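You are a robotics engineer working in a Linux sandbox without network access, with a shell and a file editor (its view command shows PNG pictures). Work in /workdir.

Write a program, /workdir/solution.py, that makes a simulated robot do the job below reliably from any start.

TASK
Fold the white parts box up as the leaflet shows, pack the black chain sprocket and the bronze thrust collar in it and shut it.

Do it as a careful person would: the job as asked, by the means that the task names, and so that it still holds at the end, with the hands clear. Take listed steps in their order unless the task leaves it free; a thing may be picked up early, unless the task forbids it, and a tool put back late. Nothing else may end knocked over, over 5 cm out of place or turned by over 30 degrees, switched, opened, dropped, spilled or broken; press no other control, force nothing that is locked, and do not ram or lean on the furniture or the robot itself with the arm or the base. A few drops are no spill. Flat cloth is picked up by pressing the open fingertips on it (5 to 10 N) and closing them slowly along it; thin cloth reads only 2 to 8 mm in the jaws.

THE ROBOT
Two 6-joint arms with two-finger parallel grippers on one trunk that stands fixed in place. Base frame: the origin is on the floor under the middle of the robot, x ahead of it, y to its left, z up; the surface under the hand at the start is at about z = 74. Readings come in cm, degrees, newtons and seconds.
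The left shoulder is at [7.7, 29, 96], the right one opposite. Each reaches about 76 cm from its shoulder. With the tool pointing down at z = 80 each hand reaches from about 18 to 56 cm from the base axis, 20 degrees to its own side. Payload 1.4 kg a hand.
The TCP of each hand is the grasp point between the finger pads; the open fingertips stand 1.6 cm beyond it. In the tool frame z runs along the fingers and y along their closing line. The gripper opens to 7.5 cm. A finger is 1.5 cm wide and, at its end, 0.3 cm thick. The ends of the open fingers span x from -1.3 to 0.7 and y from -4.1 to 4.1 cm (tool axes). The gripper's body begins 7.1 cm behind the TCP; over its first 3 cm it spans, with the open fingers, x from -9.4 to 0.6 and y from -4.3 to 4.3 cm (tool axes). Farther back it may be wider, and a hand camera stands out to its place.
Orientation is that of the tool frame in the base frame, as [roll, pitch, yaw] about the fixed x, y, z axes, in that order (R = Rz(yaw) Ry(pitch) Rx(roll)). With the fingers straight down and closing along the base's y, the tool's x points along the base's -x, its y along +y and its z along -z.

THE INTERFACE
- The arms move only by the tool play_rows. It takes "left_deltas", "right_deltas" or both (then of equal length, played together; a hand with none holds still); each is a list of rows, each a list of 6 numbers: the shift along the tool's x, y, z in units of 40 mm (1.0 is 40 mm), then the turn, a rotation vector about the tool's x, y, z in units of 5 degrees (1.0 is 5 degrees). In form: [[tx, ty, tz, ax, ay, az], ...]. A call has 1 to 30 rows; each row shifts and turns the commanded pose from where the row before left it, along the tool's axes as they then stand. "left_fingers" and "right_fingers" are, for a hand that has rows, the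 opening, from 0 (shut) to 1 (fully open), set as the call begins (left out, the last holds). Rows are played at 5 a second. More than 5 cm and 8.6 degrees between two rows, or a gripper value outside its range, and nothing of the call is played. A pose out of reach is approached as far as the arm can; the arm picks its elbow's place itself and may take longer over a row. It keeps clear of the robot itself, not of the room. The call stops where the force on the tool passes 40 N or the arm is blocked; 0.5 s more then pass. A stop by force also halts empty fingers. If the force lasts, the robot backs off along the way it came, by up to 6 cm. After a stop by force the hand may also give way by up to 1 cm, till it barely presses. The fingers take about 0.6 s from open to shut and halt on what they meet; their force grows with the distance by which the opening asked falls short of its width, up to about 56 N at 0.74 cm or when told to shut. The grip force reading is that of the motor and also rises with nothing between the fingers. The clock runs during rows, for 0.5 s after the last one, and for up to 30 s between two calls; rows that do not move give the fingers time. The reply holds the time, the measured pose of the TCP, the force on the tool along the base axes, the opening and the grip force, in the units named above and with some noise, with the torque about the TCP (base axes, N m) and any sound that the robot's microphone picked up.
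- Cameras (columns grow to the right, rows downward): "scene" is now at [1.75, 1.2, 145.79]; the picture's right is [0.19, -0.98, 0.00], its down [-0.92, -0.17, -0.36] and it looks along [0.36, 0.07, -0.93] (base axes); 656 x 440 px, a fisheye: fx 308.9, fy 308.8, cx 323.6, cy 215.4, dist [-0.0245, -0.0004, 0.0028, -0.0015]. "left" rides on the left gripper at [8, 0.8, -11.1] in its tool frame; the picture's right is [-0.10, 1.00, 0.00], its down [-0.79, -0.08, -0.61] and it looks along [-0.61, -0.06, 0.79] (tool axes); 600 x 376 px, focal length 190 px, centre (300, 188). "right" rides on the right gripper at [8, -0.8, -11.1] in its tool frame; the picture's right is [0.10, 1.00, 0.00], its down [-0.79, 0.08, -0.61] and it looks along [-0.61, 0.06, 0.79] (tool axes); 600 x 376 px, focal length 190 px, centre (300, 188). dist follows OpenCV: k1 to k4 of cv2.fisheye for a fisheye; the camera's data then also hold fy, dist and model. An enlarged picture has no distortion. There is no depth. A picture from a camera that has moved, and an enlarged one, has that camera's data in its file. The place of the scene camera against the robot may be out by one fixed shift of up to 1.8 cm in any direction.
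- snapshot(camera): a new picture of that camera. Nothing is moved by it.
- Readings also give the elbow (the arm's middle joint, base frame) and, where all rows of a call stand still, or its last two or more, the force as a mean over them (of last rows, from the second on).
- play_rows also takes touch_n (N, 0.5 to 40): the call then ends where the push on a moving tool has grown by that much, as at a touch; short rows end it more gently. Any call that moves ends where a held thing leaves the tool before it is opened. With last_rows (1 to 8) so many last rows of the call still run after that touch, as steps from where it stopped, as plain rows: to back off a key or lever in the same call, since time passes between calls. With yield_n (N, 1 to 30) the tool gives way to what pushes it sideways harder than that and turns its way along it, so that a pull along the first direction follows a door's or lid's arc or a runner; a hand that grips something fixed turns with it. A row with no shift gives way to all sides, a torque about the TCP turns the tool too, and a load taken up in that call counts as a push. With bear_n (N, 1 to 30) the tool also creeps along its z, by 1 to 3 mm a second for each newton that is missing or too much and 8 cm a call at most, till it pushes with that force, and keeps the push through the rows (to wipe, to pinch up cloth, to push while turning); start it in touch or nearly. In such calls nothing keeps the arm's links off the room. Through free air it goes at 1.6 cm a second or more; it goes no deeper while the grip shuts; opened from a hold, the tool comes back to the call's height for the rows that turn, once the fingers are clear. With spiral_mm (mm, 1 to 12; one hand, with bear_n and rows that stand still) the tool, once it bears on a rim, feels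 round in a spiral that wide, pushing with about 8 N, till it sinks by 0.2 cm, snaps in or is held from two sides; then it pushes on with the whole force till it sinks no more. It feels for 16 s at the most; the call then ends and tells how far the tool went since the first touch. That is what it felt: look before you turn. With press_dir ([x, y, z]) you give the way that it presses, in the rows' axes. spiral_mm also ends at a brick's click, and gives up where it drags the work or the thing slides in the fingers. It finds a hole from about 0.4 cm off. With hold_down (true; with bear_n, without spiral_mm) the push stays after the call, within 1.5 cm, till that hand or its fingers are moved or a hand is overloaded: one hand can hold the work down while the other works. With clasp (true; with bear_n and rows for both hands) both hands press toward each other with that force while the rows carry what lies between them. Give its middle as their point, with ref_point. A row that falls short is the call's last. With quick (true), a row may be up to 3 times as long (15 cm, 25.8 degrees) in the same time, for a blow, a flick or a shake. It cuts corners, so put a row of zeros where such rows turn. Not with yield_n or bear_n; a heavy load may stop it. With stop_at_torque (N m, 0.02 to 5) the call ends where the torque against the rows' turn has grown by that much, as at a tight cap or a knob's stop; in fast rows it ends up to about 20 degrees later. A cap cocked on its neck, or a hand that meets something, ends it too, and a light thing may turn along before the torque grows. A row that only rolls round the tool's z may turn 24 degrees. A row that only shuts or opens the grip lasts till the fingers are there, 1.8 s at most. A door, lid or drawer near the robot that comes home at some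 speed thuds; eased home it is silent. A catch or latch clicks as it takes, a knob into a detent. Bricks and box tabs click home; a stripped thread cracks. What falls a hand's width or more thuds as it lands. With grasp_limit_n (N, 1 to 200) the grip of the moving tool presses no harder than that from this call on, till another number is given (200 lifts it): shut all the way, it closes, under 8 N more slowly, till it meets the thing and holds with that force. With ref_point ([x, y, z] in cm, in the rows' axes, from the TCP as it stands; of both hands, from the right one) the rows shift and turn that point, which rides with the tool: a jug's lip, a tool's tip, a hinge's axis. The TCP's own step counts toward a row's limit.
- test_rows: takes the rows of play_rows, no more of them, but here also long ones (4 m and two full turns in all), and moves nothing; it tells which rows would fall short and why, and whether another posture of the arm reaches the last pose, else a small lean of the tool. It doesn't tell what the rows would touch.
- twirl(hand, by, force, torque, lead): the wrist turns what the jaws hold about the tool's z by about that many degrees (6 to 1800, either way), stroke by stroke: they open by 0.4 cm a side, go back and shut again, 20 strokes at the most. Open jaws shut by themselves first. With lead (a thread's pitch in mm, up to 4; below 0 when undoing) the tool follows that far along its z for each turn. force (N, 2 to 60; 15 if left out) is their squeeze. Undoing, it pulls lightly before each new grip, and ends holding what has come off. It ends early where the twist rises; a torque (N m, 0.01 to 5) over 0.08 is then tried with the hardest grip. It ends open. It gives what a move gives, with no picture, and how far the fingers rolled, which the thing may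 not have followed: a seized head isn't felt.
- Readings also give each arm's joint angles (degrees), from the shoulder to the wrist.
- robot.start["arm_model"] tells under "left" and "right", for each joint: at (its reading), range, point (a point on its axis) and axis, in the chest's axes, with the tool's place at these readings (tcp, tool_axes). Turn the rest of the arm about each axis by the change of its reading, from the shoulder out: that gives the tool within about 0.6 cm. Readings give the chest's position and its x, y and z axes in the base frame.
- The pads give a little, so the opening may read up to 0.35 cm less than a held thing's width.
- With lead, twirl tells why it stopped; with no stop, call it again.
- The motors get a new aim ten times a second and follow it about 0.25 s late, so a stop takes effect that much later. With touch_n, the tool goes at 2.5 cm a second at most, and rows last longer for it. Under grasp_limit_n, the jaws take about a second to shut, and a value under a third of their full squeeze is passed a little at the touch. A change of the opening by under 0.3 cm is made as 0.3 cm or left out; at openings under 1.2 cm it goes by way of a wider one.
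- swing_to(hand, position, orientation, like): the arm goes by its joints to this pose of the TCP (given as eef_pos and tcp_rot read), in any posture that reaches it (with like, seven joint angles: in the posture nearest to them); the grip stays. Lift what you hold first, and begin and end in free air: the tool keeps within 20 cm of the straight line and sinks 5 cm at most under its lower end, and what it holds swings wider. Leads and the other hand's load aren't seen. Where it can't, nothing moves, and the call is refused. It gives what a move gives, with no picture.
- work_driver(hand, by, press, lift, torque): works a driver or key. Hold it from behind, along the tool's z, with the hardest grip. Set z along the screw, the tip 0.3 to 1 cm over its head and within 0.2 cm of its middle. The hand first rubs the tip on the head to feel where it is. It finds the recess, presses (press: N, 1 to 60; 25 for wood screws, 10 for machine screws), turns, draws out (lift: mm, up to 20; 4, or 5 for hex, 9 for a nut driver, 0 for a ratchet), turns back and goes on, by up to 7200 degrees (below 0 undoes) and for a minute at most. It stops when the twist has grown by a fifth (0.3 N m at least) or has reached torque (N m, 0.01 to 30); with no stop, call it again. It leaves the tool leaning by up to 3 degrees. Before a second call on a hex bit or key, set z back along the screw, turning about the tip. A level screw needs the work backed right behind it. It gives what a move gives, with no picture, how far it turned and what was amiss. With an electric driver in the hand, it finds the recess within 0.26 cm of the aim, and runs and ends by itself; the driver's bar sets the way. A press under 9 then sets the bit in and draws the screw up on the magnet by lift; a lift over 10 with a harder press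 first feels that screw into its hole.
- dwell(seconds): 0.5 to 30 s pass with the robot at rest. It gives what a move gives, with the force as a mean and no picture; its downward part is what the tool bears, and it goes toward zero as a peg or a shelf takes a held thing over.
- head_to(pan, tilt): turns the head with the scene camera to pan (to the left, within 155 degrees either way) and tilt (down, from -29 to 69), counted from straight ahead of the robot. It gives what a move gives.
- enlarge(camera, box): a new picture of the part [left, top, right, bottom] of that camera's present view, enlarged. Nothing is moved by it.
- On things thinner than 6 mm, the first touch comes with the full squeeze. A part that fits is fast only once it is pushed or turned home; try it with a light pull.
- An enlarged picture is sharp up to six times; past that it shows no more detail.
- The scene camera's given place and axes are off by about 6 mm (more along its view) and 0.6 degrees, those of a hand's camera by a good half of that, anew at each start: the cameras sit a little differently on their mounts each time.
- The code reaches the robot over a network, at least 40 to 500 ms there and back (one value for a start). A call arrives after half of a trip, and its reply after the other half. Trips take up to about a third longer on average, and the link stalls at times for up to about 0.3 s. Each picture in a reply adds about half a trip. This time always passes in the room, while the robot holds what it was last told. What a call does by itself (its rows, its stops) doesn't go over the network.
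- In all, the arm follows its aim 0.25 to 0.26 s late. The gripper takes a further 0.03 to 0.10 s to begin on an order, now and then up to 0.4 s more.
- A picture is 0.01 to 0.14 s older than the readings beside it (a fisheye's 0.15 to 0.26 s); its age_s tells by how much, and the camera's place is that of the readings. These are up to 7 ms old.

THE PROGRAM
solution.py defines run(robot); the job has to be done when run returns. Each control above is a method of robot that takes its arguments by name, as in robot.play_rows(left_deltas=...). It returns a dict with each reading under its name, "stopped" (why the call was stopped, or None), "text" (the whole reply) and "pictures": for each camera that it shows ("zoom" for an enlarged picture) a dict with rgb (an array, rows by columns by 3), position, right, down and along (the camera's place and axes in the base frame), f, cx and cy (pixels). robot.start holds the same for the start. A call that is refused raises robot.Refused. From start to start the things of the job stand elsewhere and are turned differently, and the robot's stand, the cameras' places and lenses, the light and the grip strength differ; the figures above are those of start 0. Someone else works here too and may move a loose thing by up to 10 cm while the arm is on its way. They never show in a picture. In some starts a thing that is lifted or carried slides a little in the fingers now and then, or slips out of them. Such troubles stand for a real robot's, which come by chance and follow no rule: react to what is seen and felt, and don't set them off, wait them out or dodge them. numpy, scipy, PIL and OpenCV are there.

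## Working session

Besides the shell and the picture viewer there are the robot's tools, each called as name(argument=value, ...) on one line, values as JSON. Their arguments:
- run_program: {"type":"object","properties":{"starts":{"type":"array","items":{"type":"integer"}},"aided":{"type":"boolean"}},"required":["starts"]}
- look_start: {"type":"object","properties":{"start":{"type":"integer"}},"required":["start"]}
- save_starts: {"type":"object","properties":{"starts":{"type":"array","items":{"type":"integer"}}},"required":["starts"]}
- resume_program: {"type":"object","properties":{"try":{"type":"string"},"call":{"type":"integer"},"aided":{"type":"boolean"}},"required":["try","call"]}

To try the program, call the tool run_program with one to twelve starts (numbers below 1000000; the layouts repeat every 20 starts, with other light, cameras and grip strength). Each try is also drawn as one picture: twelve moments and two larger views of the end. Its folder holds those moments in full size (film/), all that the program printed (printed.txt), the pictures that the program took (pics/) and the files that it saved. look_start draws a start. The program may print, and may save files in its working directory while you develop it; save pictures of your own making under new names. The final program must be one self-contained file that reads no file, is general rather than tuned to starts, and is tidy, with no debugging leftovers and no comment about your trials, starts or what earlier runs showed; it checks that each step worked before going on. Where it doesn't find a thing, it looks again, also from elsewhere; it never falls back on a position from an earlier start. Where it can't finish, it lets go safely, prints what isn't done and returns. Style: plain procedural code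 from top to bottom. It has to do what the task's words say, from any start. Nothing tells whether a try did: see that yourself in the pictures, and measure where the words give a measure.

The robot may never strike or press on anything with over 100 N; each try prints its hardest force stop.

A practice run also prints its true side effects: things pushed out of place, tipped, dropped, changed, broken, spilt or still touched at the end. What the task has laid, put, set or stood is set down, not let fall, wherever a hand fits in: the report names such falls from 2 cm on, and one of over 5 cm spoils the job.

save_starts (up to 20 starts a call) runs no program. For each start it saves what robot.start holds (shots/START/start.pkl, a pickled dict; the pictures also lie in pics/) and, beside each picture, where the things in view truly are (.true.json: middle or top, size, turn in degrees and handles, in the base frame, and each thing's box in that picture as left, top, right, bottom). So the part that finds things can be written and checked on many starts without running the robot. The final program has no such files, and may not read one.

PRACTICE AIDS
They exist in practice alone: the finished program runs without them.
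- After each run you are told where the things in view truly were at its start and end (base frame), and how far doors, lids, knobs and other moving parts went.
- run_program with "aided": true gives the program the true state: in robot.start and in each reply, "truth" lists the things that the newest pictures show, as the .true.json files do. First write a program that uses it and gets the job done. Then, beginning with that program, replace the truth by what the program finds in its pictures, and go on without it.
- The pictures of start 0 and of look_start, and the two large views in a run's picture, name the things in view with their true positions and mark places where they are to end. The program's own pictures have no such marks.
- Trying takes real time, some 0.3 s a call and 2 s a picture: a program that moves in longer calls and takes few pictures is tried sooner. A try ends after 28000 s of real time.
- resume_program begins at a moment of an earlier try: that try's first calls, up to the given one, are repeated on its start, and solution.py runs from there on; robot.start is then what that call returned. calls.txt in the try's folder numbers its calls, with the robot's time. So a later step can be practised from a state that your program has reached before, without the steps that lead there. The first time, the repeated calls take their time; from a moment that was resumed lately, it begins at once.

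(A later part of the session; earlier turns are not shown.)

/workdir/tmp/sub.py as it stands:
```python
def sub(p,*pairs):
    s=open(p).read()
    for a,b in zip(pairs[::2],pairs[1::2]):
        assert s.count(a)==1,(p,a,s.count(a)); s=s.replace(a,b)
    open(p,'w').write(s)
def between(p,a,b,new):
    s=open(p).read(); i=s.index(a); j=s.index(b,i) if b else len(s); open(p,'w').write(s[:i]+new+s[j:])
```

```bash
cd /workdir && cat src/h_two.py src/l_lid.py src/m_steps.py src/n_main.py src/z_run.py
```

```text
# ---------------------------------------------------------------- folding with one hand while the other holds the blank

def on_panel(name, point, angles):
    """A point of the flat blank and its panel's axes, in the box frame, with creases at these angles."""
    x = np.r_[0, 0, 0, S.x[3:]]
    for crease, degrees in angles.items():
        x[SLOT[crease]] = np.radians(degrees)
    turn, shift = (frames[NAMES.index(name)] for frames in panel_frames(x)[:2])
    return turn @ point + shift - [0, 0, TABLE], turn


def on_blank(v, lean):
    """Poses that press on the flat blank at v, leaning towards +v."""
    return [(np.array([0, v, 2 * HALF_CARD]) + 2 * pointing(x)[:, 0], pointing(x, lean, 90)) for x in (0, 180)]


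def at_front(heading, v=-6.9, height=6.1, u=0):
    """The pose that presses on the rolled wall, with the backs of the fingers nearly level."""
    return np.array([u, v, height]), pointing(heading, 38, heading + 180)


def over(pose):
    """The pose drawn back along the fingers until they clear the walls."""
    point, R = pose
    return point - R[:, 2] * (8 - point[2]) / -R[2, 2], R


def hold_blank(way):
    holder = other(way.arm)
    travel(holder, *over(way.hold), 0, alone=False)
    touch_down(holder, way.hold, 12)


def release_blank(way):
    move(other(way.arm), [(way.hold[0] + [0, 0, 0.5], way.hold[1])], force=[0, 0, 0], rows=2)
    move(other(way.arm), [over(way.hold)])
    park(other(way.arm))


SIDE_LEAST = 74
EAR_START = 32  # closing the open fingers at this angle takes a straight ear along
EAR_END = 147
EAR_LEAST = {-1: 78, 1: 81}  # front and back; a back ear that stands out farther jams the back wall


def on_ear(work, degrees, up=0):
    """The pose with the fingers astride the ear's top edge."""
    _, s, t = work.name
    point, turn = on_panel(work.name, [s * (11.3 + up), t * 11.1, 0], {work.name: degrees, ("side", s): 82 + up})
    x, z = np.array([0, work.facing, 0]), np.array([-s, 0, 0])
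    return point, turn @ np.c_[x, np.cross(z, x), z]


def ways_to_turn(ear, holds):
    """Each way to turn an ear while the other hand takes one of these holds."""
    ways = []
    for arm, facing, hold in product(S.arms.values(), (-1, 1), holds):
        way = SimpleNamespace(arm=arm, name=ear, facing=facing, hold=hold)
        held, free = [on_ear(way, x) for x in (EAR_START, 90, EAR_END)], [on_ear(way, x, 6) for x in (EAR_START, 90)]
        way.poses, way.ready = [(arm, held + free, 3.5), (other(arm), [hold] * 3 + [over(hold)] * 2, 0)], free[0]
        ways.append(way)
    return ways


def fold_ear(ways):
    """Turns an ear in by its top edge and overbends it until it stays nearly square to its wall."""
    name, rest = ways[0].name, KEPT * EAR_END
    for _ in range(4):
        way = arrive(ways)
        arm = way.arm
        if angle(name) > EAR_LEAST[name[2]]:
            return
        if angle(("side", name[1])) < 55:
            fold_flap(ways_to_fold(("side", name[1])), SIDE_LEAST)
            continue
        start = max(angle(name), EAR_START)
        S.doubt = {name: (0, 115)}
        hold_blank(way)
        move(arm, [on_ear(way, start, up) for up in (6, 3, 0)], opening=OPEN if start < 60 else 4)
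        move(arm, [on_ear(way, start)], opening=0, rows=4, grasp_limit_n=20)
        move(arm, [on_ear(way, x) for x in arc(start, EAR_END, 7.5)], turn_speed=40, rows=(EAR_END - start) // 7.5 + 27)
        move(arm, [on_ear(way, x) for x in arc(EAR_END, rest, 7.5)], turn_speed=40)
        move(arm, [on_ear(way, rest)], opening=3.5, rows=2)
        move(arm, [on_ear(way, rest, 6)])
        release_blank(way)
        expect(name, rest)
    raise Failed(f"the {name} won't stay in")


def mend_ears(_):
    """Turns the back ears in again where they have opened."""
    for ear in (("ear", s, 1) for s in (-1, 1)):
        if angle(ear) < EAR_LEAST[1]:
            fold_ear(ways_to_turn(ear, [at_front(x) for x in (70, 90, 110)]))


# The roll (the sum of the angles of the wall top's two creases), the tool's lean, its opening and its push.
ROLL_PATH = ((45, -40, 5, 0), (70, -40, 5.6, 1.5), (95, -35, 6, 3), (115, -28, 5.8, 4), (130, -20, 5.2, 5),
             (140, -14, 4.6, 5), (150, -8, 3.6, 5))
PLATE = np.array([-8, 0, -6])  # where the gripper's base meets a wall that stands between the fingers


def rocked(way, lean, roll):
    """The tool across the front wall, tipped along it so that its base comes to lie over the wall's top."""
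    return leaning(way, lean) @ spin(1, np.radians(np.interp(roll, [45, 140], [0, 24])))


def behind(way, front, roll, lean=-40, opening=0):
    """The pose with the inner fingertip behind the inner wall, or under its end while that is low."""
    lead = np.interp(roll, [0, 18, 45, 100], [0, 9, 9, 0])
    edge = on_panel("inner", [way.side * np.interp(front, [0, 70], [0, 5.6]), -19.2, -HALF_CARD],
                    {"front": front, "top": roll / 2 - lead, "inner": roll / 2 + lead})[0]
    downward = -slope(way, max(front + roll, 103 + lean))
    point = edge + downward * min(2, (edge[2] - 0.4) / max(-downward[2], 0.01))
    return point + slope(way, lean) * (opening / 2 + 0.25 * (front + roll < 140)), rocked(way, lean, roll)


def astride(way, up=0):
    """The pose with the fingers astride the rolled wall and the gripper's base on its top."""
    return np.array([5.6 * way.side, -7.33, 2.3 + up]), rocked(way, 0, 180)


def on_ears(height):
    """The pose with the backs of the fingers across both back ears."""
    return at_front(270, 5.6, height)


def ways_to_roll():
    ways = []
    for arm, side in product(S.arms.values(), (-1, 1)):
        way = SimpleNamespace(arm=arm, heading=90 - 90 * side, out=np.array([0, -1.0, 0]), side=side)
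        way.ready = np.array([0, -15, 10]), leaning(way, -15)
        poses = [way.ready, behind(way, 0, 18), behind(way, 45, 30), astride(way), astride(way, 6.5)]
        poses += [behind(way, 90, *state[:3]) for state in ROLL_PATH[::2]]
        way.poses = [(arm, poses, 3.5), (other(arm), [on_ears(9.5)] + [on_ears(5.4)] * (len(poses) - 1), 6)]
        ways.append(way)
    return ways


def hold_sides(holder):
    """Presses on both back ears and draws them together, which stands the side walls upright."""
    travel(holder, *on_ears(9.5), OPEN, alone=False)
    look(holder)
    touch_down(holder, on_ears(6.3), 6)
    for opening, height in ((6.7, 6), (5.9, 5.7), (5.2, 5.4)):
        move(holder, [on_ears(height)], opening=opening, force=[0, 0, -12], rows=4)


def raise_front(way):
    """Gets the inner fingertip behind the inner wall and lifts the front wall by it."""
    arm, front, roll = way.arm, angle("front"), angle("top") + angle("inner")
    opening = 6 * (front > 35)
    point, R = behind(way, front, roll, opening=opening)
    move(arm, [(point + [0, -4, 5], R)], opening=opening, rows=6)
    move(arm, [(point + [0, -2.5, 0.3], R), (point, R)], speed=6)
    states = [(x, roll + (x - front) / 5) for x in arc(front, 70, 12)]
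    move(arm, [behind(way, *state, opening=opening) for state in states], speed=5)
    for wider in (2.5, 5) * (not opening):
        move(arm, [behind(way, *states[-1], opening=wider)], opening=wider)


def snap_tabs(way):
    """Bears on the wall's top and pinches the wall again and again till the tabs drop in. Tells whether they did."""
    arm, (point, R) = way.arm, astride(way)
    top, S.heard = (point + R @ (PLATE - TIP), R), ""
    move(arm, [astride(way, 0.3)], opening=0, rows=8, force=[0, 0, -3], grasp_limit_n=15)
    for push, squeeze in ((15, 20), (22, 20), (22, 30), (26, 20), (26, 45)) + ((29, 30), (29, 45)) * 5:
        for opening in (0, 1.5):
            with suppress(Failed):
                move(arm, [top], PLATE, 1, rows=5, force=[0, 0, -push], opening=opening, grasp_limit_n=squeeze)
        if "click" in S.heard:
            break
    move(arm, [top], PLATE, rows=3, force=[0, 0, 0])
    return "click" in S.heard


def roll_over(way):
    """Raises the front wall and rolls the inner wall down over the ears until its tabs click."""
    arm, holder = way.arm, other(way.arm)
    path = [state for state in ROLL_PATH if state[0] > angle("top") + angle("inner")]
    hold_sides(holder)
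    S.doubt = {"front": (0, 92), "inner": (0, 130)}
    raise_front(way)
    S.x[[SLOT["front"], SLOT["top"], SLOT["inner"]]] = np.radians([52, 35, 72])  # where they spring back to
    for roll, lean, opening, push in path:
        move(arm, [behind(way, 90, roll, lean, opening)], speed=3, rows=3, force=[0, 0, -push], opening=opening)
    home = snap_tabs(way)
    move(arm, [astride(way)], opening=3, rows=3)
    for roll, lean, opening, _ in ROLL_PATH[:1:-1] * (not home):
        move(arm, [behind(way, 90, roll, lean, opening)], opening=opening)
    move(arm, [astride(way, 7)])
    move(holder, [on_ears(5.6)], force=[0, 0, 0], rows=2)
    move(holder, [on_ears(9.5)])
    park(holder)
    if not home:
        raise Failed("the tabs haven't clicked")


def roll_front(ways):
    """Makes the double front wall, unless it stands already: without its tabs it would lean far out."""
    way = arrive(ways)
    if angle("front") < 85:
        roll_over(way)
    for name in (("side", -1), ("side", 1), ("ear", -1, -1), ("ear", 1, -1)):
        S.x[SLOT[name]] = np.pi / 2
    S.x[[SLOT["top"], SLOT["inner"]]] = np.radians([84, 96])
    S.doubt = {("ear", s, 1): (60, 100) for s in (-1, 1)}
    expect("front", 90)


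# ---------------------------------------------------------------- shutting the lid

LIFTED = (54, 2, 70)  # the angles of the back wall, the lid and its flap as the lid is held up
PUSH_AT = 6.2  # how far from its hinge the lid is pushed
HOVER = 150  # the lid's slope as its flap is pushed in
WATCH = (-12.5, 10.5)  # from where the other hand watches the lid
# The angles of the back wall and the lid, the tool's lean and its opening.
LID_PATH = ((40, 10, -55, 0), (60, 26, -52, 3.7), (75, 37, -46, OPEN), (92, 47, -42, OPEN), (92, 57, -43, OPEN))


def lid_slope():
    """The lid's angle to the table: 0 where it lies open, 180 where it is shut."""
    return angle("back") + angle("lid")


def lid_end():
    return on_panel("lid", [0, 27.49, 0], {})[0]


def tilted(way, point, lean):
    """A pose of the hand at the lid, which also leans towards the robot to spare its wrist."""
    return point + 1.2 * pointing(way.heading)[:, 0], leaning(way, lean) @ spin(1, -0.2 - 0.007 * abs(lean))


def by_flap(way, back, lid, flap, radius=2.6):
    """The pose with the fingers along the lid's flap."""
    point = on_panel("flap", [0, 27.49 + radius, 0], {"back": back, "lid": lid, "flap": flap})[0]
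    return tilted(way, point, back + lid + flap - 90)


def under_lid(way, end, depth):
    """The pose with the shut fingers that far in under the lid's end."""
    lean = LID_PATH[0][2]
    point, inward = end + 1.8 * slope(way, lean), slope(way, lean - 90)
    return tilted(way, point + inward * min(depth, (point[2] - 1.1) / -inward[2]), lean)


def on_lid(way, back, lid, lean, opening=OPEN):
    """The pose with the inner fingertip on the lid's outer face."""
    point = on_panel("lid", [0, 13.14 + PUSH_AT, -HALF_CARD - 0.15], {"back": back, "lid": lid})[0]
    return tilted(way, point + slope(way, lean) * opening / 2, lean)


def ways_to_shut():
    ways = []
    for arm, heading, turn in product(S.arms.values(), (0, 180), (0, 20)):
        way = SimpleNamespace(arm=arm, name="lid", heading=heading, out=np.array([0, 1.0, 0]))
        way.front = partial(at_front, 90 - turn * np.cos(np.radians(heading)), u=1.2 * np.cos(np.radians(heading)))
        way.ready = tilted(way, [0, 25, 18], 0)
        poses = [way.ready, by_flap(way, 0, 0, 56), by_flap(way, *LIFTED)]
        poses += [under_lid(way, np.array([0, 26, height]), depth) for height, depth in ((14, -2), (7, -2), (7, 6))]
        poses += [on_lid(way, *state) for state in LID_PATH[::2]] + [on_lid(way, 90, 78, -24), on_lid(way, 90, 90, -12)]
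        holder = [way.front(-8, 9)] + [way.front()] * 7 + [way.front(-5.6, 9.5), way.front(-6.4), way.front(*WATCH)]
        way.poses = [(arm, poses, 6), (other(arm), holder, 0)]
        ways.append(way)
    return ways


def lift_lid(way):
    """Lifts the lid by its flap until it stays well clear of the table."""
    arm = way.arm
    for _ in range(3):
        if lid_end()[2] > 4.2 or lid_slope() > 30:
            return
        start = np.array([angle(name) for name in ("back", "lid", "flap")])
        rest = np.array([24, 0, start[2]])
        S.doubt, S.safe_height = {"back": (0, 39), "lid": (0, 15)}, 16
        move(arm, [by_flap(way, *start, radius) for radius in (7, 2.6)], opening=4)
        move(arm, [by_flap(way, *start)], opening=0, rows=4, grasp_limit_n=30)
        move(arm, [by_flap(way, *x) for x in np.linspace(start, LIFTED, 8)], speed=10)
        move(arm, [by_flap(way, *LIFTED)], rows=HOLD_ROWS)
        move(arm, [by_flap(way, *x) for x in np.linspace(LIFTED, rest, 4)], speed=10)
        move(arm, [by_flap(way, *rest)], opening=4, rows=2)
        move(arm, [by_flap(way, *rest, 7), way.ready])
        expect("back", rest[0])
        look(arm)
    raise Failed("the lid won't stay up")


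def inner_tip(way):
    """The tip of the finger that is on the lid, in the tool frame."""
    return TIP - [0, np.sign(way.ready[1][1, 1]) * OPEN / 2, 0]


def turn_lid(way, degrees, rows=6, **options):
    """Turns the hand on the lid about the lid's hinge, to this slope."""
    arm, tip, hinge = way.arm, inner_tip(way), on_panel("lid", [0, 13.14, 0], {})[0]
    point, R = to_box(*pose_at(arm, arm.aim, tip))
    turns = spin(0, np.radians(degrees - way.slope) * np.arange(1, rows + 1) / rows)
    play(arm, aims_for(arm, *to_room(hinge + turns @ (point - hinge), turns @ R), tip), at=tip, **options)
    way.slope, S.x[SLOT["lid"]] = degrees, np.radians(degrees - angle("back"))


def watch_lid(way, **ranges):
    """Looks at the lid with the other hand's camera, these creases being in doubt. Gives its slope."""
    loosen(POSE, [0.6, 0.6, 0.02])
    if not see(picture(other(way.arm).hand), ranges):
        raise Failed("the lid isn't seen")
    return lid_slope()


def at_flap(way, degrees):
    """The pose with the other hand's fingertips on the outer face of the flap at this angle."""
    point = on_panel("flap", [0, 27.49 + 3.5, -HALF_CARD], {"flap": degrees})[0]
    return way.front(point[1] - 0.43, point[2] - 0.34)


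def swing_lid(way):
    """Pushes the back wall up and the lid over. The outer finger comes to stand behind the wall, as a stop for the box."""
    arm, holder = way.arm, other(way.arm)
    if lid_slope() < 60:
        point, R = under_lid(way, lid_end(), -2)
        move(arm, [(np.r_[point[:2], 16], R), (point, R), under_lid(way, lid_end(), 6)], opening=0)
    S.doubt, S.safe_height = {"back": (18, 90), "lid": (0, 96)}, 20
    for state in LID_PATH:
        move(arm, [on_lid(way, *state)], speed=6, opening=state[3])
    way.slope = HOVER
    S.x[[SLOT["back"], SLOT["lid"], SLOT["ear", -1, 1], SLOT["ear", 1, 1]]] = np.radians([90, state[1], 90, 90])
    move(holder, [way.front(-7.1, 6.9)], force=[0, 0, 0], rows=2)
    move(holder, [way.front(-12, 8), way.front(*WATCH)])


def push_flap(way, depth):
    """Pushes the flap in over the front wall and holds it so while both hands go down with the lid, then lets go."""
    holder = other(way.arm)
    poses = [at_flap(way, x) for x in arc(min(angle("flap"), 65) - 28, 120 + 16 * depth, 10)]
    move(holder, [way.front(WATCH[0], poses[0][0][2]), poses[0]])
    move(holder, poses[1:], speed=3)
    descent = [to_room(*way.front(depth + np.interp(height, [6, 6.7, 9], [-5.9, -5.4, -5.2]), height))
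               for height in np.linspace(poses[-1][0][2], 6, 12)]
    rows = rows_for(holder, aims_for(holder, *map(np.array, zip(*descent))))
    turn_lid(way, 162, len(rows), force=[0, 0, -1], **{holder.hand + "_deltas": rows})
    turn_lid(way, 166, 4, force=[0, 0, -3])
    move(holder, [way.front(-8, 6.6), way.front(-12, 8), way.front(*WATCH)], speed=5)
    turn_lid(way, 169, 3)
    turn_lid(way, HOVER, 10, force=[0, 0, 0])
    S.x[SLOT["back"]] = np.radians(87)


def tuck_flap(way):
    """Works the flap in behind the front wall. Once it is there, the lid no longer rises with the hand."""
    depths = [0, 0.3, 0.6]
    for _ in range(12):
        seen = watch_lid(way, lid=(45, 93), flap=(45, 96))
        if seen > 161:
            return
        way.slope = seen
        if abs(seen - HOVER) > 3:
            turn_lid(way, HOVER)
        elif depths:
            push_flap(way, depths.pop(0))
        else:
            break
    raise Failed("the flap doesn't go in")


def press_home(way):
    """Presses the lid down flush with the walls or, if it won't stay so, as far as it goes."""
    arm, tip = way.arm, inner_tip(way)
    turn_lid(way, 181, 10)
    S.x[SLOT["flap"]] = np.pi / 2
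    point, R = to_box(*pose_at(arm, arm.aim, tip))
    for press in (2.5, 12):
        move(arm, [(point, R)], tip, speed=2, force=[0, 0, -press], rows=HOLD_ROWS + 6)
        move(arm, [(point + [0, 0.3, 2.2], R)], tip, speed=2, force=[0, 0, 0], rows=10)
        if watch_lid(way, lid=(69, 96)) > 176.5:
            break
    move(arm, [(point + [0, 2, 8], R)], tip, rows=12)
    if watch_lid(way, lid=(39, 96)) < 174:
        raise Failed("the lid doesn't stay shut")
    S.doubt, S.safe_height = {}, 11


def shut_lid(ways):
    """Shuts the box; the other hand holds it down at first and then tucks the flap in."""
    way = arrive(ways)
    if lid_slope() > 174:
        return
    holder = other(way.arm)
    travel(holder, *way.front(-8, 9), 0, alone=False)
    touch_down(holder, way.front(), 12)
    loosen(POSE, [0.3, 0.3, 0.02])
    look(way.arm)
    lift_lid(way)
    swing_lid(way)
    flap = S.x[SLOT["flap"]]
    try:
        tuck_flap(way)
        press_home(way)
    except Failed:
        S.x[SLOT["flap"]] = flap
        raise


# ---------------------------------------------------------------- the job

def list_steps():
    """Each step's name, its function, the ways to do it and the angles for its flap."""
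    far = 1 if np.cos(S.x[2]) > 0 else -1
    steps = [("creasing the inner wall", fold_flap, ways_to_fold("inner", low_only=True), 15)]
    steps += [("raising a side wall", fold_flap, ways_to_fold(("side", s)), SIDE_LEAST) for s in (far, -far)]
    steps += [("turning an ear in", fold_ear, ways_to_turn(("ear", s, t), on_blank(*hold)))
              for t, hold in ((-1, (20, 10)), (1, (-10.5, -30))) for s in (-far, far)]
    steps += [("rolling the front wall", roll_front, ways_to_roll())]
    steps += [("folding a wing", fold_flap, ways_to_fold(("wing", s)), 89) for s in (far, -far)]
    # The flap is left springy: by pressing on the front wall it keeps the lid shut.
    steps += [("folding the lid's flap", fold_flap, ways_to_fold("flap"), 50, 113)]
    steps += [("checking the back ears", mend_ears, [])]
    return steps + [("packing the parts", pack, ways_to_pack()), ("shutting the lid", shut_lid, ways_to_shut())]


def let_go():
    """Eases both hands off whatever they touch and parks them."""
    for arm in sorted(S.arms.values(), key=lambda arm: arm.force[2], reverse=True):
        if arm.loaded and arm.opening > 2:
            point, R = pose_at(arm, arm.aim)
            with suppress(Failed):
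                move(arm, [to_box(np.r_[point[:2], TABLE + HUB_GRIP], R)], touch_n=8)
        arm.loaded, (point, R) = False, pose_at(arm, arm.aim)
        if point[2] < TABLE + S.safe_height - 0.5:
            with suppress(Failed):
                move(arm, [to_box(point, R)], opening=arm.opening + 2.5, force=[0, 0, 0], rows=3)
                move(arm, [to_box(point - R[:, 2] * min(4, TABLE + S.safe_height - point[2]), R)])
            with suppress(Failed):
                rise(arm, S.safe_height + 1)
        with suppress(Failed):
            park(arm)
        swing(arm, parked(arm, 0))


def attempt(step, *arguments):
    """Does a step; where it goes wrong, lets go, finds everything anew and tries again."""
    for tries_left in reversed(range(6)):
        try:
            return step(*arguments)
        except Failed as trouble:
            if not tries_left:
                raise
            print(f"{trouble}; trying again")
            let_go()
            with suppress(Failed):
                find_box(12, 30)
            find_parts(len(S.parts))


def run(robot):
    to_do = ["folding the box", "packing the parts", "shutting the lid"]
    try:
        get_ready(robot)
        for arm in S.arms.values():
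            attempt(calibrate, arm)
        attempt(put_aside)
        steps = list_steps()
        for k, (_, step, *arguments) in enumerate(steps):
            to_do = [name for name, *_ in steps[k:]]
            S.next_steps = [ways for _, _, ways, *_ in steps[k + 1:] if ways]
            attempt(step, *arguments)
        print("The box is folded, packed and shut.")
    except (Failed, robot.Refused) as trouble:
        print(f"Stopped, because {trouble}. Not done: {', '.join(to_do)}.")
    with suppress(Failed, robot.Refused):
        let_go()
```

```bash
cd /workdir && ls runs | tail -20 && cat runs/084_start29/printed.txt | cut -c1-200 | head -30; wc -l runs/084_start29/trace.txt; cat dev/dbg0.py dev/dbg1.py tmp/run_all.py tmp/run_from.py
```

```text
082_start30
082_start33
082_start35
083_start21
083_start22
083_start23
083_start25
083_start27
083_start28
083_start31
083_start32
083_start34
083_start36
083_start37
083_start38
084_start22
084_start25
084_start28
084_start29
084_start31
the part isn't in the fingers; trying again
the part isn't in the fingers; trying again
the part isn't in the fingers; trying again
the left hand stopped short: stopped in row 1 (left hand): the force on the tool passed its limit at 40 N (the readings are from after the stop); the commanded pose is now the measured one; trying aga
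the left hand stopped short: stopped in row 4 (left hand): the force on the tool passed its limit at 40 N (the readings are from after the stop); the commanded pose is now the measured one; trying aga
the box can't be brought within reach; trying again
the box can't be brought within reach; trying again
the box can't be brought within reach; trying again
FAILED the box can't be brought within reach
530 #315 end inner=18 s-=58 B[41.6, 2.8, 74.2],13,0
real 599
299 runs/084_start29/trace.txt
import pickle, time, json
np.set_printoptions(precision=2, suppress=True, linewidth=200)
def overlay(view,x,good=None,k=2):
    e=edges_in_view(view,x); im=cv2.resize(view.rgb[:,:,::-1],None,fx=k,fy=k,interpolation=cv2.INTER_CUBIC)
    for i in np.where(e.seen)[0]:
        cv2.circle(im,tuple(((e.pixels[i]+0.5)*k*4-2).round().astype(int).tolist()),5,(0,200,0) if good is None or good[i] else (0,0,255),-1,shift=2)
    return im
import sys, base64, zlib
LOG=[]; CALLS=[0]
class Counting:
    def __init__(s,r): s.r=r; s.Refused=r.Refused; s.start=r.start
    def __getattr__(s,n):
        def f(**k):
            CALLS[0]+=1; r=getattr(s.r,n)(**k)
            if 'truth' in r: S.truth={t['name']:t for t in r['truth']}
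            return r
        return f
_read=read
def read(reply):
    for l in reply['text'].split('\n'):
        if not l.startswith(('left_','right_','chest','head','time_s','left joints','right joints','stops so far')): trace('  >>',l[:200])
    S.time=reply['time_s']; S.grip={h:reply[h+'_gripper_force'] for h in HANDS}
    if 'out of reach' in reply['text']: trace('SHORT ROW')
    return _read(reply)
TN={'front':'front wall','top':'wall top','inner':'inner wall','back':'back wall','lid':'lid','flap':'lid flap'}
for s,a in ((-1,'left'),(1,'right')):
    TN['side',s]=a+' side'; TN['wing',s]=a+' lid wing'; TN['ear',s,-1]=a+' front ear'; TN['ear',s,1]=a+' back ear'
def short(n): return n if isinstance(n,str) else n[0][0]+''.join('-+'[k>0] for k in n[1:])
def true_x():
    x=S.x.copy(); T=getattr(S,'truth',{}); b=T.get('white parts box')
    for n,t in TN.items():
        if 'white parts box '+t in T: x[SLOT[n]]=np.radians(T['white parts box '+t]['now'])
    if b: x[:3]=b['centre'][0],b['centre'][1],np.radians(b['yaw'])
    else:
        _,_,ax,pv=panel_frames(np.r_[0,0,0,x[3:]])
        for n in ('back','front','lid','inner','flap'):
            t=T.get('white parts box '+TN[n])
            if t:
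                k=NAMES.index(n); x[2]=np.arctan2(t['axis'][1],t['axis'][0])-np.arctan2(ax[k][1],ax[k][0]); x[:2]=t['pivot'][:2]-(spin(2,x[2])@pv[k])[:2]; break
    if x[SLOT['front']]<0.8 and 'white parts box wall top' in T and 'white parts box inner wall' in T: x[SLOT['inner']]+=x[SLOT['top']]; x[SLOT['top']]=0
    x[2]=S.x[2]+(x[2]-S.x[2]+np.pi)%(2*np.pi)-np.pi
    return x
def state():
    T=getattr(S,'truth',{}); b=T.get('white parts box')
    return ' '.join(f"{short(n)}={T['white parts box '+t]['now']:.0f}" for n,t in TN.items() if 'white parts box '+t in T and abs(T['white parts box '+t]['now'])>1.5)+(f" B{b['centre']},{b['yaw']:.0f},{b['tilt']}" if b else '')
TRACE=open('trace.txt','w')
def trace(*a): print(*a,file=TRACE,flush=True)
def say(tag,out=False):
    trace('==',f'{S.time:.0f} #{CALLS[0]}',tag,state())
    if out: print(f'{S.time:.0f} #{CALLS[0]}',tag,state())
def savelog(): pickle.dump((S.arms,LOG,S.table_edge),open('log.pkl','wb'))
def parts_state(arm):
    T=getattr(S,'truth',{}); return f"tip {pose_at(arm,arm.q)[0].round(1)} est {np.round(S.parts,1).tolist()} "+' '.join(f"{k[:3]}{T[k]['centre']}t{T[k].get('tilt')}" for k in ('black chain sprocket','bronze thrust collar') if k in T)
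_play=play
def play(arm,aims,**k):
    try: r=None; _play(arm,aims,**k); r=True
    except Failed as e: r=False; err=e
    f=sys._getframe(1)
    while f.f_code.co_name in('move','glide','<listcomp>'): f=f.f_back
    at=k.get('at',TIP); aim=(pose_at(arm,arm.aim,at)[0]-[S.x[0],S.x[1],TABLE])@spin(2,S.x[2])
    trace(f'#{CALLS[0]} {f.f_code.co_name}:{f.f_lineno-f.f_code.co_firstlineno}',arm.hand[0],aim.round(1),'d',(where(arm,at)-aim).round(1),'F',(arm.felt@spin(2,S.x[2])).round(),f'op {arm.opening:.2f} g {S.grip[arm.hand]:.0f}','' if r else 'STOP',state() if f.f_code.co_name not in('take','convey','steer','set_down') else parts_state(arm))
    if not r: raise err
_see=see
def see(view,creases,roughly=False):
    x0,c0=S.x.copy(),S.cov.copy(); t=time.time(); ok=_see(view,creases,roughly); xt=true_x(); d=S.x-xt; LOG.append((view,x0.copy(),c0.copy(),creases,xt,roughly))
    wrong={short(n):round(float(np.degrees(d[SLOT[n]])),1) for n in NAMES[1:] if abs(d[SLOT[n]])>0.035}
    msg=f"  look {len(LOG)-1} #{CALLS[0]} {view.name[0]} ok={ok} {S.good.sum() if ok else 0}/{S.share if ok else 0:.2f} dpose {d[:2].round(1)} {np.degrees(d[2]):.1f} {wrong} {time.time()-t:.1f}s "+state(); trace(msg)
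    if AIDED and (not ok and S.cov[0,0]>2.2 or ok and  (norm(d[:2])>3 or abs(d[2])>0.08 or abs(np.delete(d,[SLOT['top'],SLOT['inner']])[3:15]).max()>0.15)):
        trace('VISION RESET'); S.x,S.cov=x0,c0; S.x[:17]=xt[:17]; S.x[:2]+=getattr(S,'off',0); S.x[PLAY]=0; forget(POSE,[.3,.3,.02]); forget(CREASES,.02); forget(PLAY,0.003)
        S.x,S.cov,_,S.good=fit(view,S.x,S.x,S.cov,(8,5,3,2)); S.share=0; return True
    if ok: S.off=d[:2]
    return ok
AIDED=True; RETRY=False; SCENE_TAGS=(); SCENES=[]
def keep_scene():
    v=overview(10,62); SCENES.append((v,S.x.copy(),S.cov.copy(),true_x(),list(S.parts),S.table_edge,S.table_end,S.leaflet)); pickle.dump((S.arms,SCENES),open('scenes.pkl','wb'))
_print=print
def print(*a,**k):
    _print(*a,**k)
    if 'file' not in k: _print('PRINT',f'#{CALLS[0]}',*a,file=TRACE,flush=True)
def wrap(name):
    f=globals()[name]
    def g(*a,**k):
        r=f(*a,**k); say(name+' '+' '.join(short(x.name) + ' '+x.arm.hand[0] if hasattr(x,'name') and hasattr(x,'arm') else str(np.round(x,1)) for x in a if hasattr(x,'name') or isinstance(x,(int,float,np.ndarray)))); return r
    globals()[name]=g
for n in 'drag carry pick_up prise bend press_over fold_ear roll_front let_go pack lift_lid swing_lid tuck_flap press_home shut_lid'.split():
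    if n in globals(): wrap(n)
def zoom(cen=(0,0,3),size=110):
    if not hasattr(S,'scene'): S.scene=make_view('scene',S.robot.snapshot(camera='scene')['pictures']['scene'])
    q=project(S.scene,S.scene.p,S.scene.R,to_room(cen,np.eye(3))[0])
    S.robot.enlarge(camera='scene',box=[int(q[0]-size/2),int(q[1]-size/2),int(q[0]+size/2),int(q[1]+size/2)])
def checkpoint(tag):
    keep={k:v for k,v in vars(S).items() if k not in('robot','scene','seen','way','heard','next_steps')}
    pickle.dump((keep,CALLS[0]),open(f'ck_{tag}.pkl','wb')); say('CHECKPOINT '+tag); savelog()
def restore(robot,blob):
    keep,CALLS[0]=pickle.loads(zlib.decompress(base64.b64decode(blob))); vars(S).update(keep); S.robot=Counting(robot); S.way=None; S.heard=''; S.next_steps=[]; read(robot.start)
    for a in S.arms.values(): a.loaded=False
    S.parts=[getattr(p,'place',p) for p in S.parts if not getattr(p,'packed',False)]
def begin(robot):
    global T0; T0=time.time()
    try:
        get_ready(Counting(robot))
        for arm in S.arms.values(): attempt(calibrate,arm)
        P=[S.truth[k]['centre'][:2] for k in ('black chain sprocket','bronze thrust collar') if k in getattr(S,'truth',{})]
        trace('room',S.table_edge,S.table_end,S.leaflet.foot,S.leaflet.half_width,S.leaflet.axes[:,0],S.parts,P)
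        for h in HANDS: trace("mount",S.x[MOUNT[h]][6:9],np.degrees(S.x[MOUNT[h]][9:]),np.degrees(S.x[MOUNT[h]][:6]))
        attempt(put_aside); trace('parts',S.parts); checkpoint('0')
    finally: savelog()
def resync(robot, blob, call):
    restore(robot, blob); CALLS[0] = call; S.next_steps=[]
    read(robot.start)
    for arm in S.arms.values():
        p, R = forward(arm, arm.q)[2:]
        swing(arm, inverse(arm, p + [0, 0, 1], R))
    S.robot.snapshot(camera='scene'); read(S.robot.dwell(seconds=0.5)); S.x[:17] = true_x()[:17]
def do_steps(first=0,last=99):
    steps=list_steps()
    try:
        for k,(_,do,ways,*goal) in enumerate(steps):
            if first<=k<last:
                S.next_steps=[step[2] for step in steps[k+1:] if step[2]]
                if RETRY: attempt(do,ways,*goal)
                else: do(ways,*goal)
                S.next_steps=[]
                if k+1 in SCENE_TAGS: keep_scene()
                checkpoint(str(k+1))
    finally: savelog()

def finish(body):
    try: body()
    except Failed as e: print('FAILED',e)
    with suppress(Failed): let_go(); keep_scene()
    say('end',True); print('real',round(time.time()-T0))
T0=time.time()
def run(robot):
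    global RETRY, AIDED
    RETRY=True; AIDED=False
    finish(lambda:(begin(robot),do_steps(0,99)))
def run(robot):
    def body():
        restore(robot,pick(robot)); do_steps(FIRST)
    finish(body)
```

```bash
cd /workdir && cat dry.py && cat ck.py && cat tmp/e2.py | head -80
```

```text
# offline dry run: usage dry.py START [steps-expression]; ideal robot, no vision
import sys,json,pickle,glob,time,traceback
src=''.join(open(f).read() for f in sorted(glob.glob('src/[a-y]_*.py'))); exec(compile(src,'SRC','exec'))
np.set_printoptions(precision=1,suppress=True,linewidth=200)
n=int(sys.argv[1]); st=pickle.load(open(f'shots/{n}/start.pkl','rb')); T={}
for c in ['scene','left','right']:
    for t in json.load(open(f'shots/{n}/pics/000_{c}.true.json'))['things']: T[t['name']]=t
LAY=[(39,14.9,6),(43.1,10.2,0),(40.1,18.2,12),(38.8,12.5,9),(31.2,20.8,-15),(38.7,28.8,0),(39.1,4.6,0),(43.4,20.4,14),(30,4,19),(32.4,17.6,30),(40.4,20.8,7),(28.4,18.3,-17),(40.9,16.2,-27),(39.6,19.6,-4),(32.9,12.2,-37),(31.9,14.1,25),(41.6,17.3,23),(30.7,15.1,-17),(28.8,29.9,-160),(33.8,5.4,-4)]
S.arms={h:make_arm(st,h) for h in HANDS}; read(dict(st,stopped=None)); x,y,a=LAY[n]; start_estimate(x,y,np.radians(a)); S.safe_height=8; S.next_steps=[]
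try: R=json.load(open('tmp/room.json'))[str(n)]
except Exception: R=dict(edge=min(25,x-8),foot=[{0:65,8:48,6:51}.get(n,57),25],yaw=-90,parts=[T[k]['centre'][:2] for k in ('black chain sprocket','bronze thrust collar') if k in T])
S.table_edge=R['edge']; S.table_end=R['end']; S.leaflet=SimpleNamespace(foot=np.array([*R['foot'],TABLE]),axes=spin(2,np.radians(R['yaw']+90))@spin(1,np.radians(15))@spin(2,-np.pi/2),half_width=22)
S.parts=[np.array(p) for p in R['parts']]
CLOCK=[0,0]; LAST=[None]
def panel_gap(c,r):
    turns,shifts=panel_frames(S.x)[:2]; out={}
    for k,nm in enumerate(NAMES):
        if abs(turns[k][2,2])>.99 and shifts[k][2]<TABLE+.5 and turns[k][2,2]>0: continue
        p=(c-shifts[k])@turns[k]; o=np.array(PANELS[nm][3]); s=np.roll(o,-1,0)-o; w=s[:,::-1]*[1,-1]/norm(s)[:,None]
        b=np.maximum((p[...,:2]@w.T-(o*w).sum(1)).max(-1),0); out[nm]=(np.hypot(b,p[...,2])-r-.15).min()
    return out
def play(arm,aims,opening=None,force=None,at=TIP,**o):
    if opening is not None: arm.opening=max(opening,.2)
    S.heard='click'
    if opening==0 and o.get('grasp_limit_n')==12: arm.opening=6.7
    Q=np.array(aims); Qt=Q+sag(arm,Q); c,r=balls(arm,Qt,arm.opening); c2,r2=balls(other(arm),other(arm).aim,other(arm).opening)
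    w=[(norm(c[:,:,None]-c2)-r[:,None]-r2).min(),(room_gap(c)-r).min(),slack(arm,Q).min(),(c[:,2:,2]-r[2:]).min()-TABLE]
    f=sys._getframe(1)
    while f.f_code.co_name in('move','glide','<listcomp>','pin','touch_down','travel','rise','park'): f=f.f_back
    mine=f.f_locals.get('way',f.f_locals.get('work')); nm=getattr(mine,'name',None)
    skip=[k for k in NAMES if nm in lineage(k) or k in lineage(nm)[:3]*(nm in('inner','lid','flap','back'))] if nm and mine.arm is arm else []
    hit={k:round(float(g),1) for k,g in panel_gap(c,r).items() if g<0 and k not in skip and f.f_code.co_name not in('drag','carry')}
    hit={k:g for k,g in hit.items() if not (f.f_code.co_name in('roll_over','snap_tabs') and k[0]=='ear' and k[2]<0)}
    if w[0]<4.5 or w[1]<.7 or w[2]<1 or w[3]<0 or hit: print('  TIGHT',f.f_code.co_name,f.f_lineno-f.f_code.co_firstlineno,arm.hand[0],'arms/room/joint/table',np.round(w,1),hit)
    arm.aim=arm.sent=arm.q=Q[-1]; CLOCK[0]+=0.2*len(Q)+0.8*(1+(len(Q)-1)//30); CLOCK[1]+=1; return True
def look(arm): CLOCK[0]+=.6; S.doubt={}
S.doubt={}; S.way=None
def picture(c): return None
def find_discs(v,xs,ys): return [np.array([xs.mean(),ys.mean()])]
def see(*a,**k): return True
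def parts_inside(arm): return [np.array([-2.9,0,0])]*(2-len(S.parts))
def fit_fingertips(v): pass
def convey(arm,poses,**o): arm.opening=2.8; move(arm,poses,**o)
def wrap(name):
    f=globals()[name]
    def g(*a,**k):
        t=time.time(); r=f(*a,**k)
        if name in('drag','carry'): print(' ',name,a[0].arm.hand[0],'to',S.x[:2],np.degrees(S.x[2]).round())
        elif name=='station': LAST[0]=r; CLOCK[0]+=time.time()-t
        else: print(f'{CLOCK[0]:.0f}s {CLOCK[1]}',name,getattr(a[0][0],'name','') if a else '',LAST[0] and LAST[0].arm.hand[0],f'cpu {time.time()-t:.1f}')
        return r
    globals()[name]=g
for k in 'drag carry station fold_flap fold_ear roll_front pack shut_lid'.split():
    if k in globals(): wrap(k)
_pick_up=pick_up
def pick_up(work,tilt):
    _pick_up(work,tilt); S.x[SLOT[work.name]]=np.radians(20)
def watch_lid(way,**r):
    return lid_slope()+(20 if getattr(S,'tucked',0) and lid_slope()<158 else 0)
_push_flap=push_flap
def push_flap(*a): _push_flap(*a); S.tucked=1
_prise=prise
def prise(work,most):
    a=angle(work.name); _prise(work,most)
    S.x[SLOT[work.name]]=np.radians(18 if work.name=='inner' else 24 if a<5 else 62 if most<120 else 70)
def why(ways,box):
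    box=np.array([[box[0],box[1],np.radians(box[2])]]); turn,shift=spin(2,box[0,2]),np.r_[box[0,:2],TABLE]
    for way in sorted(ways,key=lambda w:-margins(w,box)[0])[:4]:
        out=[]; B=[]
        for arm,poses,op in way.poses:
            p,R=map(np.array,zip(*poses)); q=aims_for(arm,p@turn.T+shift,turn@R); sl=slack(arm,q); k=sl.argmin(); room=np.degrees(np.minimum(q[k]-arm.limits[:,0],arm.limits[:,1]-q[k]))
            c,r=balls(arm,q,op); B.append(c); out.append(f'{arm.hand[0]} slack {sl.min():.0f}@{k} J{room.argmin()+1 if room.min()<=sl.min()+.01 else "str"} room {(room_gap(c)-r).min():.1f}')
        if len(B)==2: g=(norm(B[0][:,:,None]-B[1][:,None])-r[:,None]-r).min((1,2)); out.append(f'gap {g}')
        print('   ',*out)
def survey(ways):
    boxes=np.stack(np.meshgrid(np.arange(26,47,1.5),np.arange(-12,36,3.),np.radians(np.arange(-48,49,8))),-1).reshape(-1,3); P,S.parts=S.parts,[]; boxes=boxes[blank_margins(boxes)>.7]; S.parts=P
    m=np.max([margins(w,boxes) for w in ways],0); o=m.argmax(); print('  n>1',(m>1).sum(),'of',len(m),'best',boxes[o,:2],np.degrees(boxes[o,2]).round(),m[o].round(1)); return boxes,m
def zoom(*a): pass
checkpoint=zoom
for arm in S.arms.values(): arm.aim=arm.sent=arm.q=parked(arm,0); arm.adrift=False; arm.force=np.zeros(3); arm.lag=np.zeros(6)
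for arm in S.arms.values(): calibrate(arm)
put_aside(); print('parts',[np.round(p).tolist() for p in R['parts']],[p.round().tolist() for p in S.parts],round(CLOCK[0]))
exec(sys.argv[2] if len(sys.argv)>2 else open('tmp/steps.py').read())
# usage: ck.py RUN:START:tag ...  -> prints BLOBS (time -> blob) for embedding
import sys,glob,zlib,base64,pickle
out={}
for a in sys.argv[1:]:
    r,s,t=a.split(':'); f=glob.glob(f'runs/{int(r):03d}_*start{s}*/**/ck_{t}.pkl',recursive=True)
    f=[x for x in f if f'start{s}/' in x or f'start{s}_' in x][0]; b=open(f,'rb').read(); keep,call=pickle.loads(b)
    out[keep['time']]=base64.b64encode(zlib.compress(b)); print('call',call,f,file=sys.stderr)
print('BLOBS=%r'%out); print("def pick(robot): return BLOBS[min(BLOBS,key=lambda t:abs(t-robot.start['time_s']))]")
import sys; sys.path.insert(0,'tmp')
from sub import *
between('src/d_vision.py',"    if best.share < 0.8:","        return False\n    S.x, S.cov, S.good",'''    if best.share < 0.8:
        loosen(PLAY, 5 * SLOP)
        unmoved = S.cov.copy()
        loosen(POSE, [1.5, 1.5, 0.07])
        for cov, enough in ((S.cov, 0.8), (unmoved, 0.6)):
            if best.share < enough:
                best = max(best, match(view, creases, cov, roughly), key=lambda found: found.share)
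    lid = np.degrees(best.x[SLOT["back"]] + best.x[SLOT["lid"]])
    if best.share < (np.interp(lid, [120, 175], [0.55, 0.3]) if angle("front") > 45 else 0.68):  # folded, it shows less
''')
p='src/f_look.py'
between(p,"def find_parts(","def look(",'''def along_plate(y):
    """A picture from the right hand of the strip of the table that the robot's base plate hides from the head."""
    arm = S.arms["right"]
    glide(arm, aims_for(arm, np.array([28, y, TABLE + 12]), pointing(180, 15, 0)), opening=OPEN)
    view = picture(arm.hand)
    park(arm)
    return view


def find_parts(count):
    """Finds up to so many parts on the table, and lists the darker one first."""
    viewpoints = [(overview, pose, 0, 60) for pose in HEAD_POSES] + [(along_plate, [y], -6, 15) for y in (-22, -2)]
    S.parts, shades = [], []
    for look_from, pose, near, far in viewpoints:
        if len(S.parts) >= count:
            break
        view = look_from(*pose)
        xs, ys = S.table_edge + np.arange(near, far, 0.4), np.arange(S.table_end - 6, 55, 0.4)
        for place in find_discs(view, xs[xs < 75], ys):
            apart = norm(place - S.x[:2]) > 9 and all(norm(place - known) > 5 for known in S.parts)
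            if apart and room_gap(np.r_[place, TABLE]) > -1.5 and len(S.parts) < count:
                S.parts.append(place)
                shades.append(from_above(view, *(place[:, None] + np.arange(-2, 2.1)))[0][..., 0].mean())
    S.parts = [S.parts[k] for k in np.argsort(shades)]


''')
p='src/k_pack.py'
between(p,"HUB_GRIP =","def steer(",'''HUB_GRIP = 0.5  # the fingertips' height for taking a part by its hub, just over its flange
LEANS = list(product(sorted(range(-35, 56, 5), key=abs), (0, 20, -20, 45, -45, 70, -70)))  # how far and which way


def over_part(place, height, R):
    """Where the fingertips are at this height on their way to a part; leaning, they have to reach past its axis."""
    return np.r_[place + R[:2, 2] / R[2, 2] * (height - 1.95), TABLE + height]


def tools_at(arm, place):
    """The tool in each of its leans at a part's place, and how far it stays from the room (-9 where out of reach)."""
    back = np.degrees(np.arctan2(*(arm.base[:2] - place)[::-1]))
    turns = np.array([pointing(back + turn, lean, back + turn) for lean, turn in LEANS])
    q = aims_for(arm, np.array([[over_part(place, height, R) for R in turns] for height in (0.8, 8)]), turns)
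    centres, radii = balls(arm, q, OPEN)
    return turns, np.where(slack(arm, q).min(0) > 6, (room_gap(centres) - radii)[..., 2:].min((0, 2)), -9)


def grips(arm, place, goals=None):
    """The first goal that a part can be carried to, and the least leaning tool for taking it and setting it there."""
    starts, gaps = tools_at(arm, place)
    for goal in [place] if goals is None else goals:
        ends, end_gaps = tools_at(arm, goal)
        good = np.minimum(gaps, end_gaps) > np.clip(gaps.max() - 0.3, -0.5, 1.2)
        if good.any():
            return goal, starts[good.argmax()], ends[good.argmax()]
    raise Failed("a part is out of reach")


''')
sub(p,"""    travel(arm, *to_box(np.r_[S.parts[k], TABLE + 8], grips(arm, S.parts[k], goals)[1]), OPEN)
""","""    start = grips(arm, S.parts[k], goals)[1]
    travel(arm, *to_box(over_part(S.parts[k], 8, start), start), OPEN)
""",
"""        slant = start[:2, 2] / -start[2, 2]  # leaning fingers have to reach past the hub's axis
        point, turn = to_box(np.r_[places[0] + slant, TABLE + height], start)
        move(arm, [(point, turn)], speed=6)
    point = steer(arm, point - [0, 0, 1.55 + 0.5 * norm(slant)], turn, speed=4)
""","""        move(arm, [to_box(over_part(places[0], height, start), start)], speed=6)
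```

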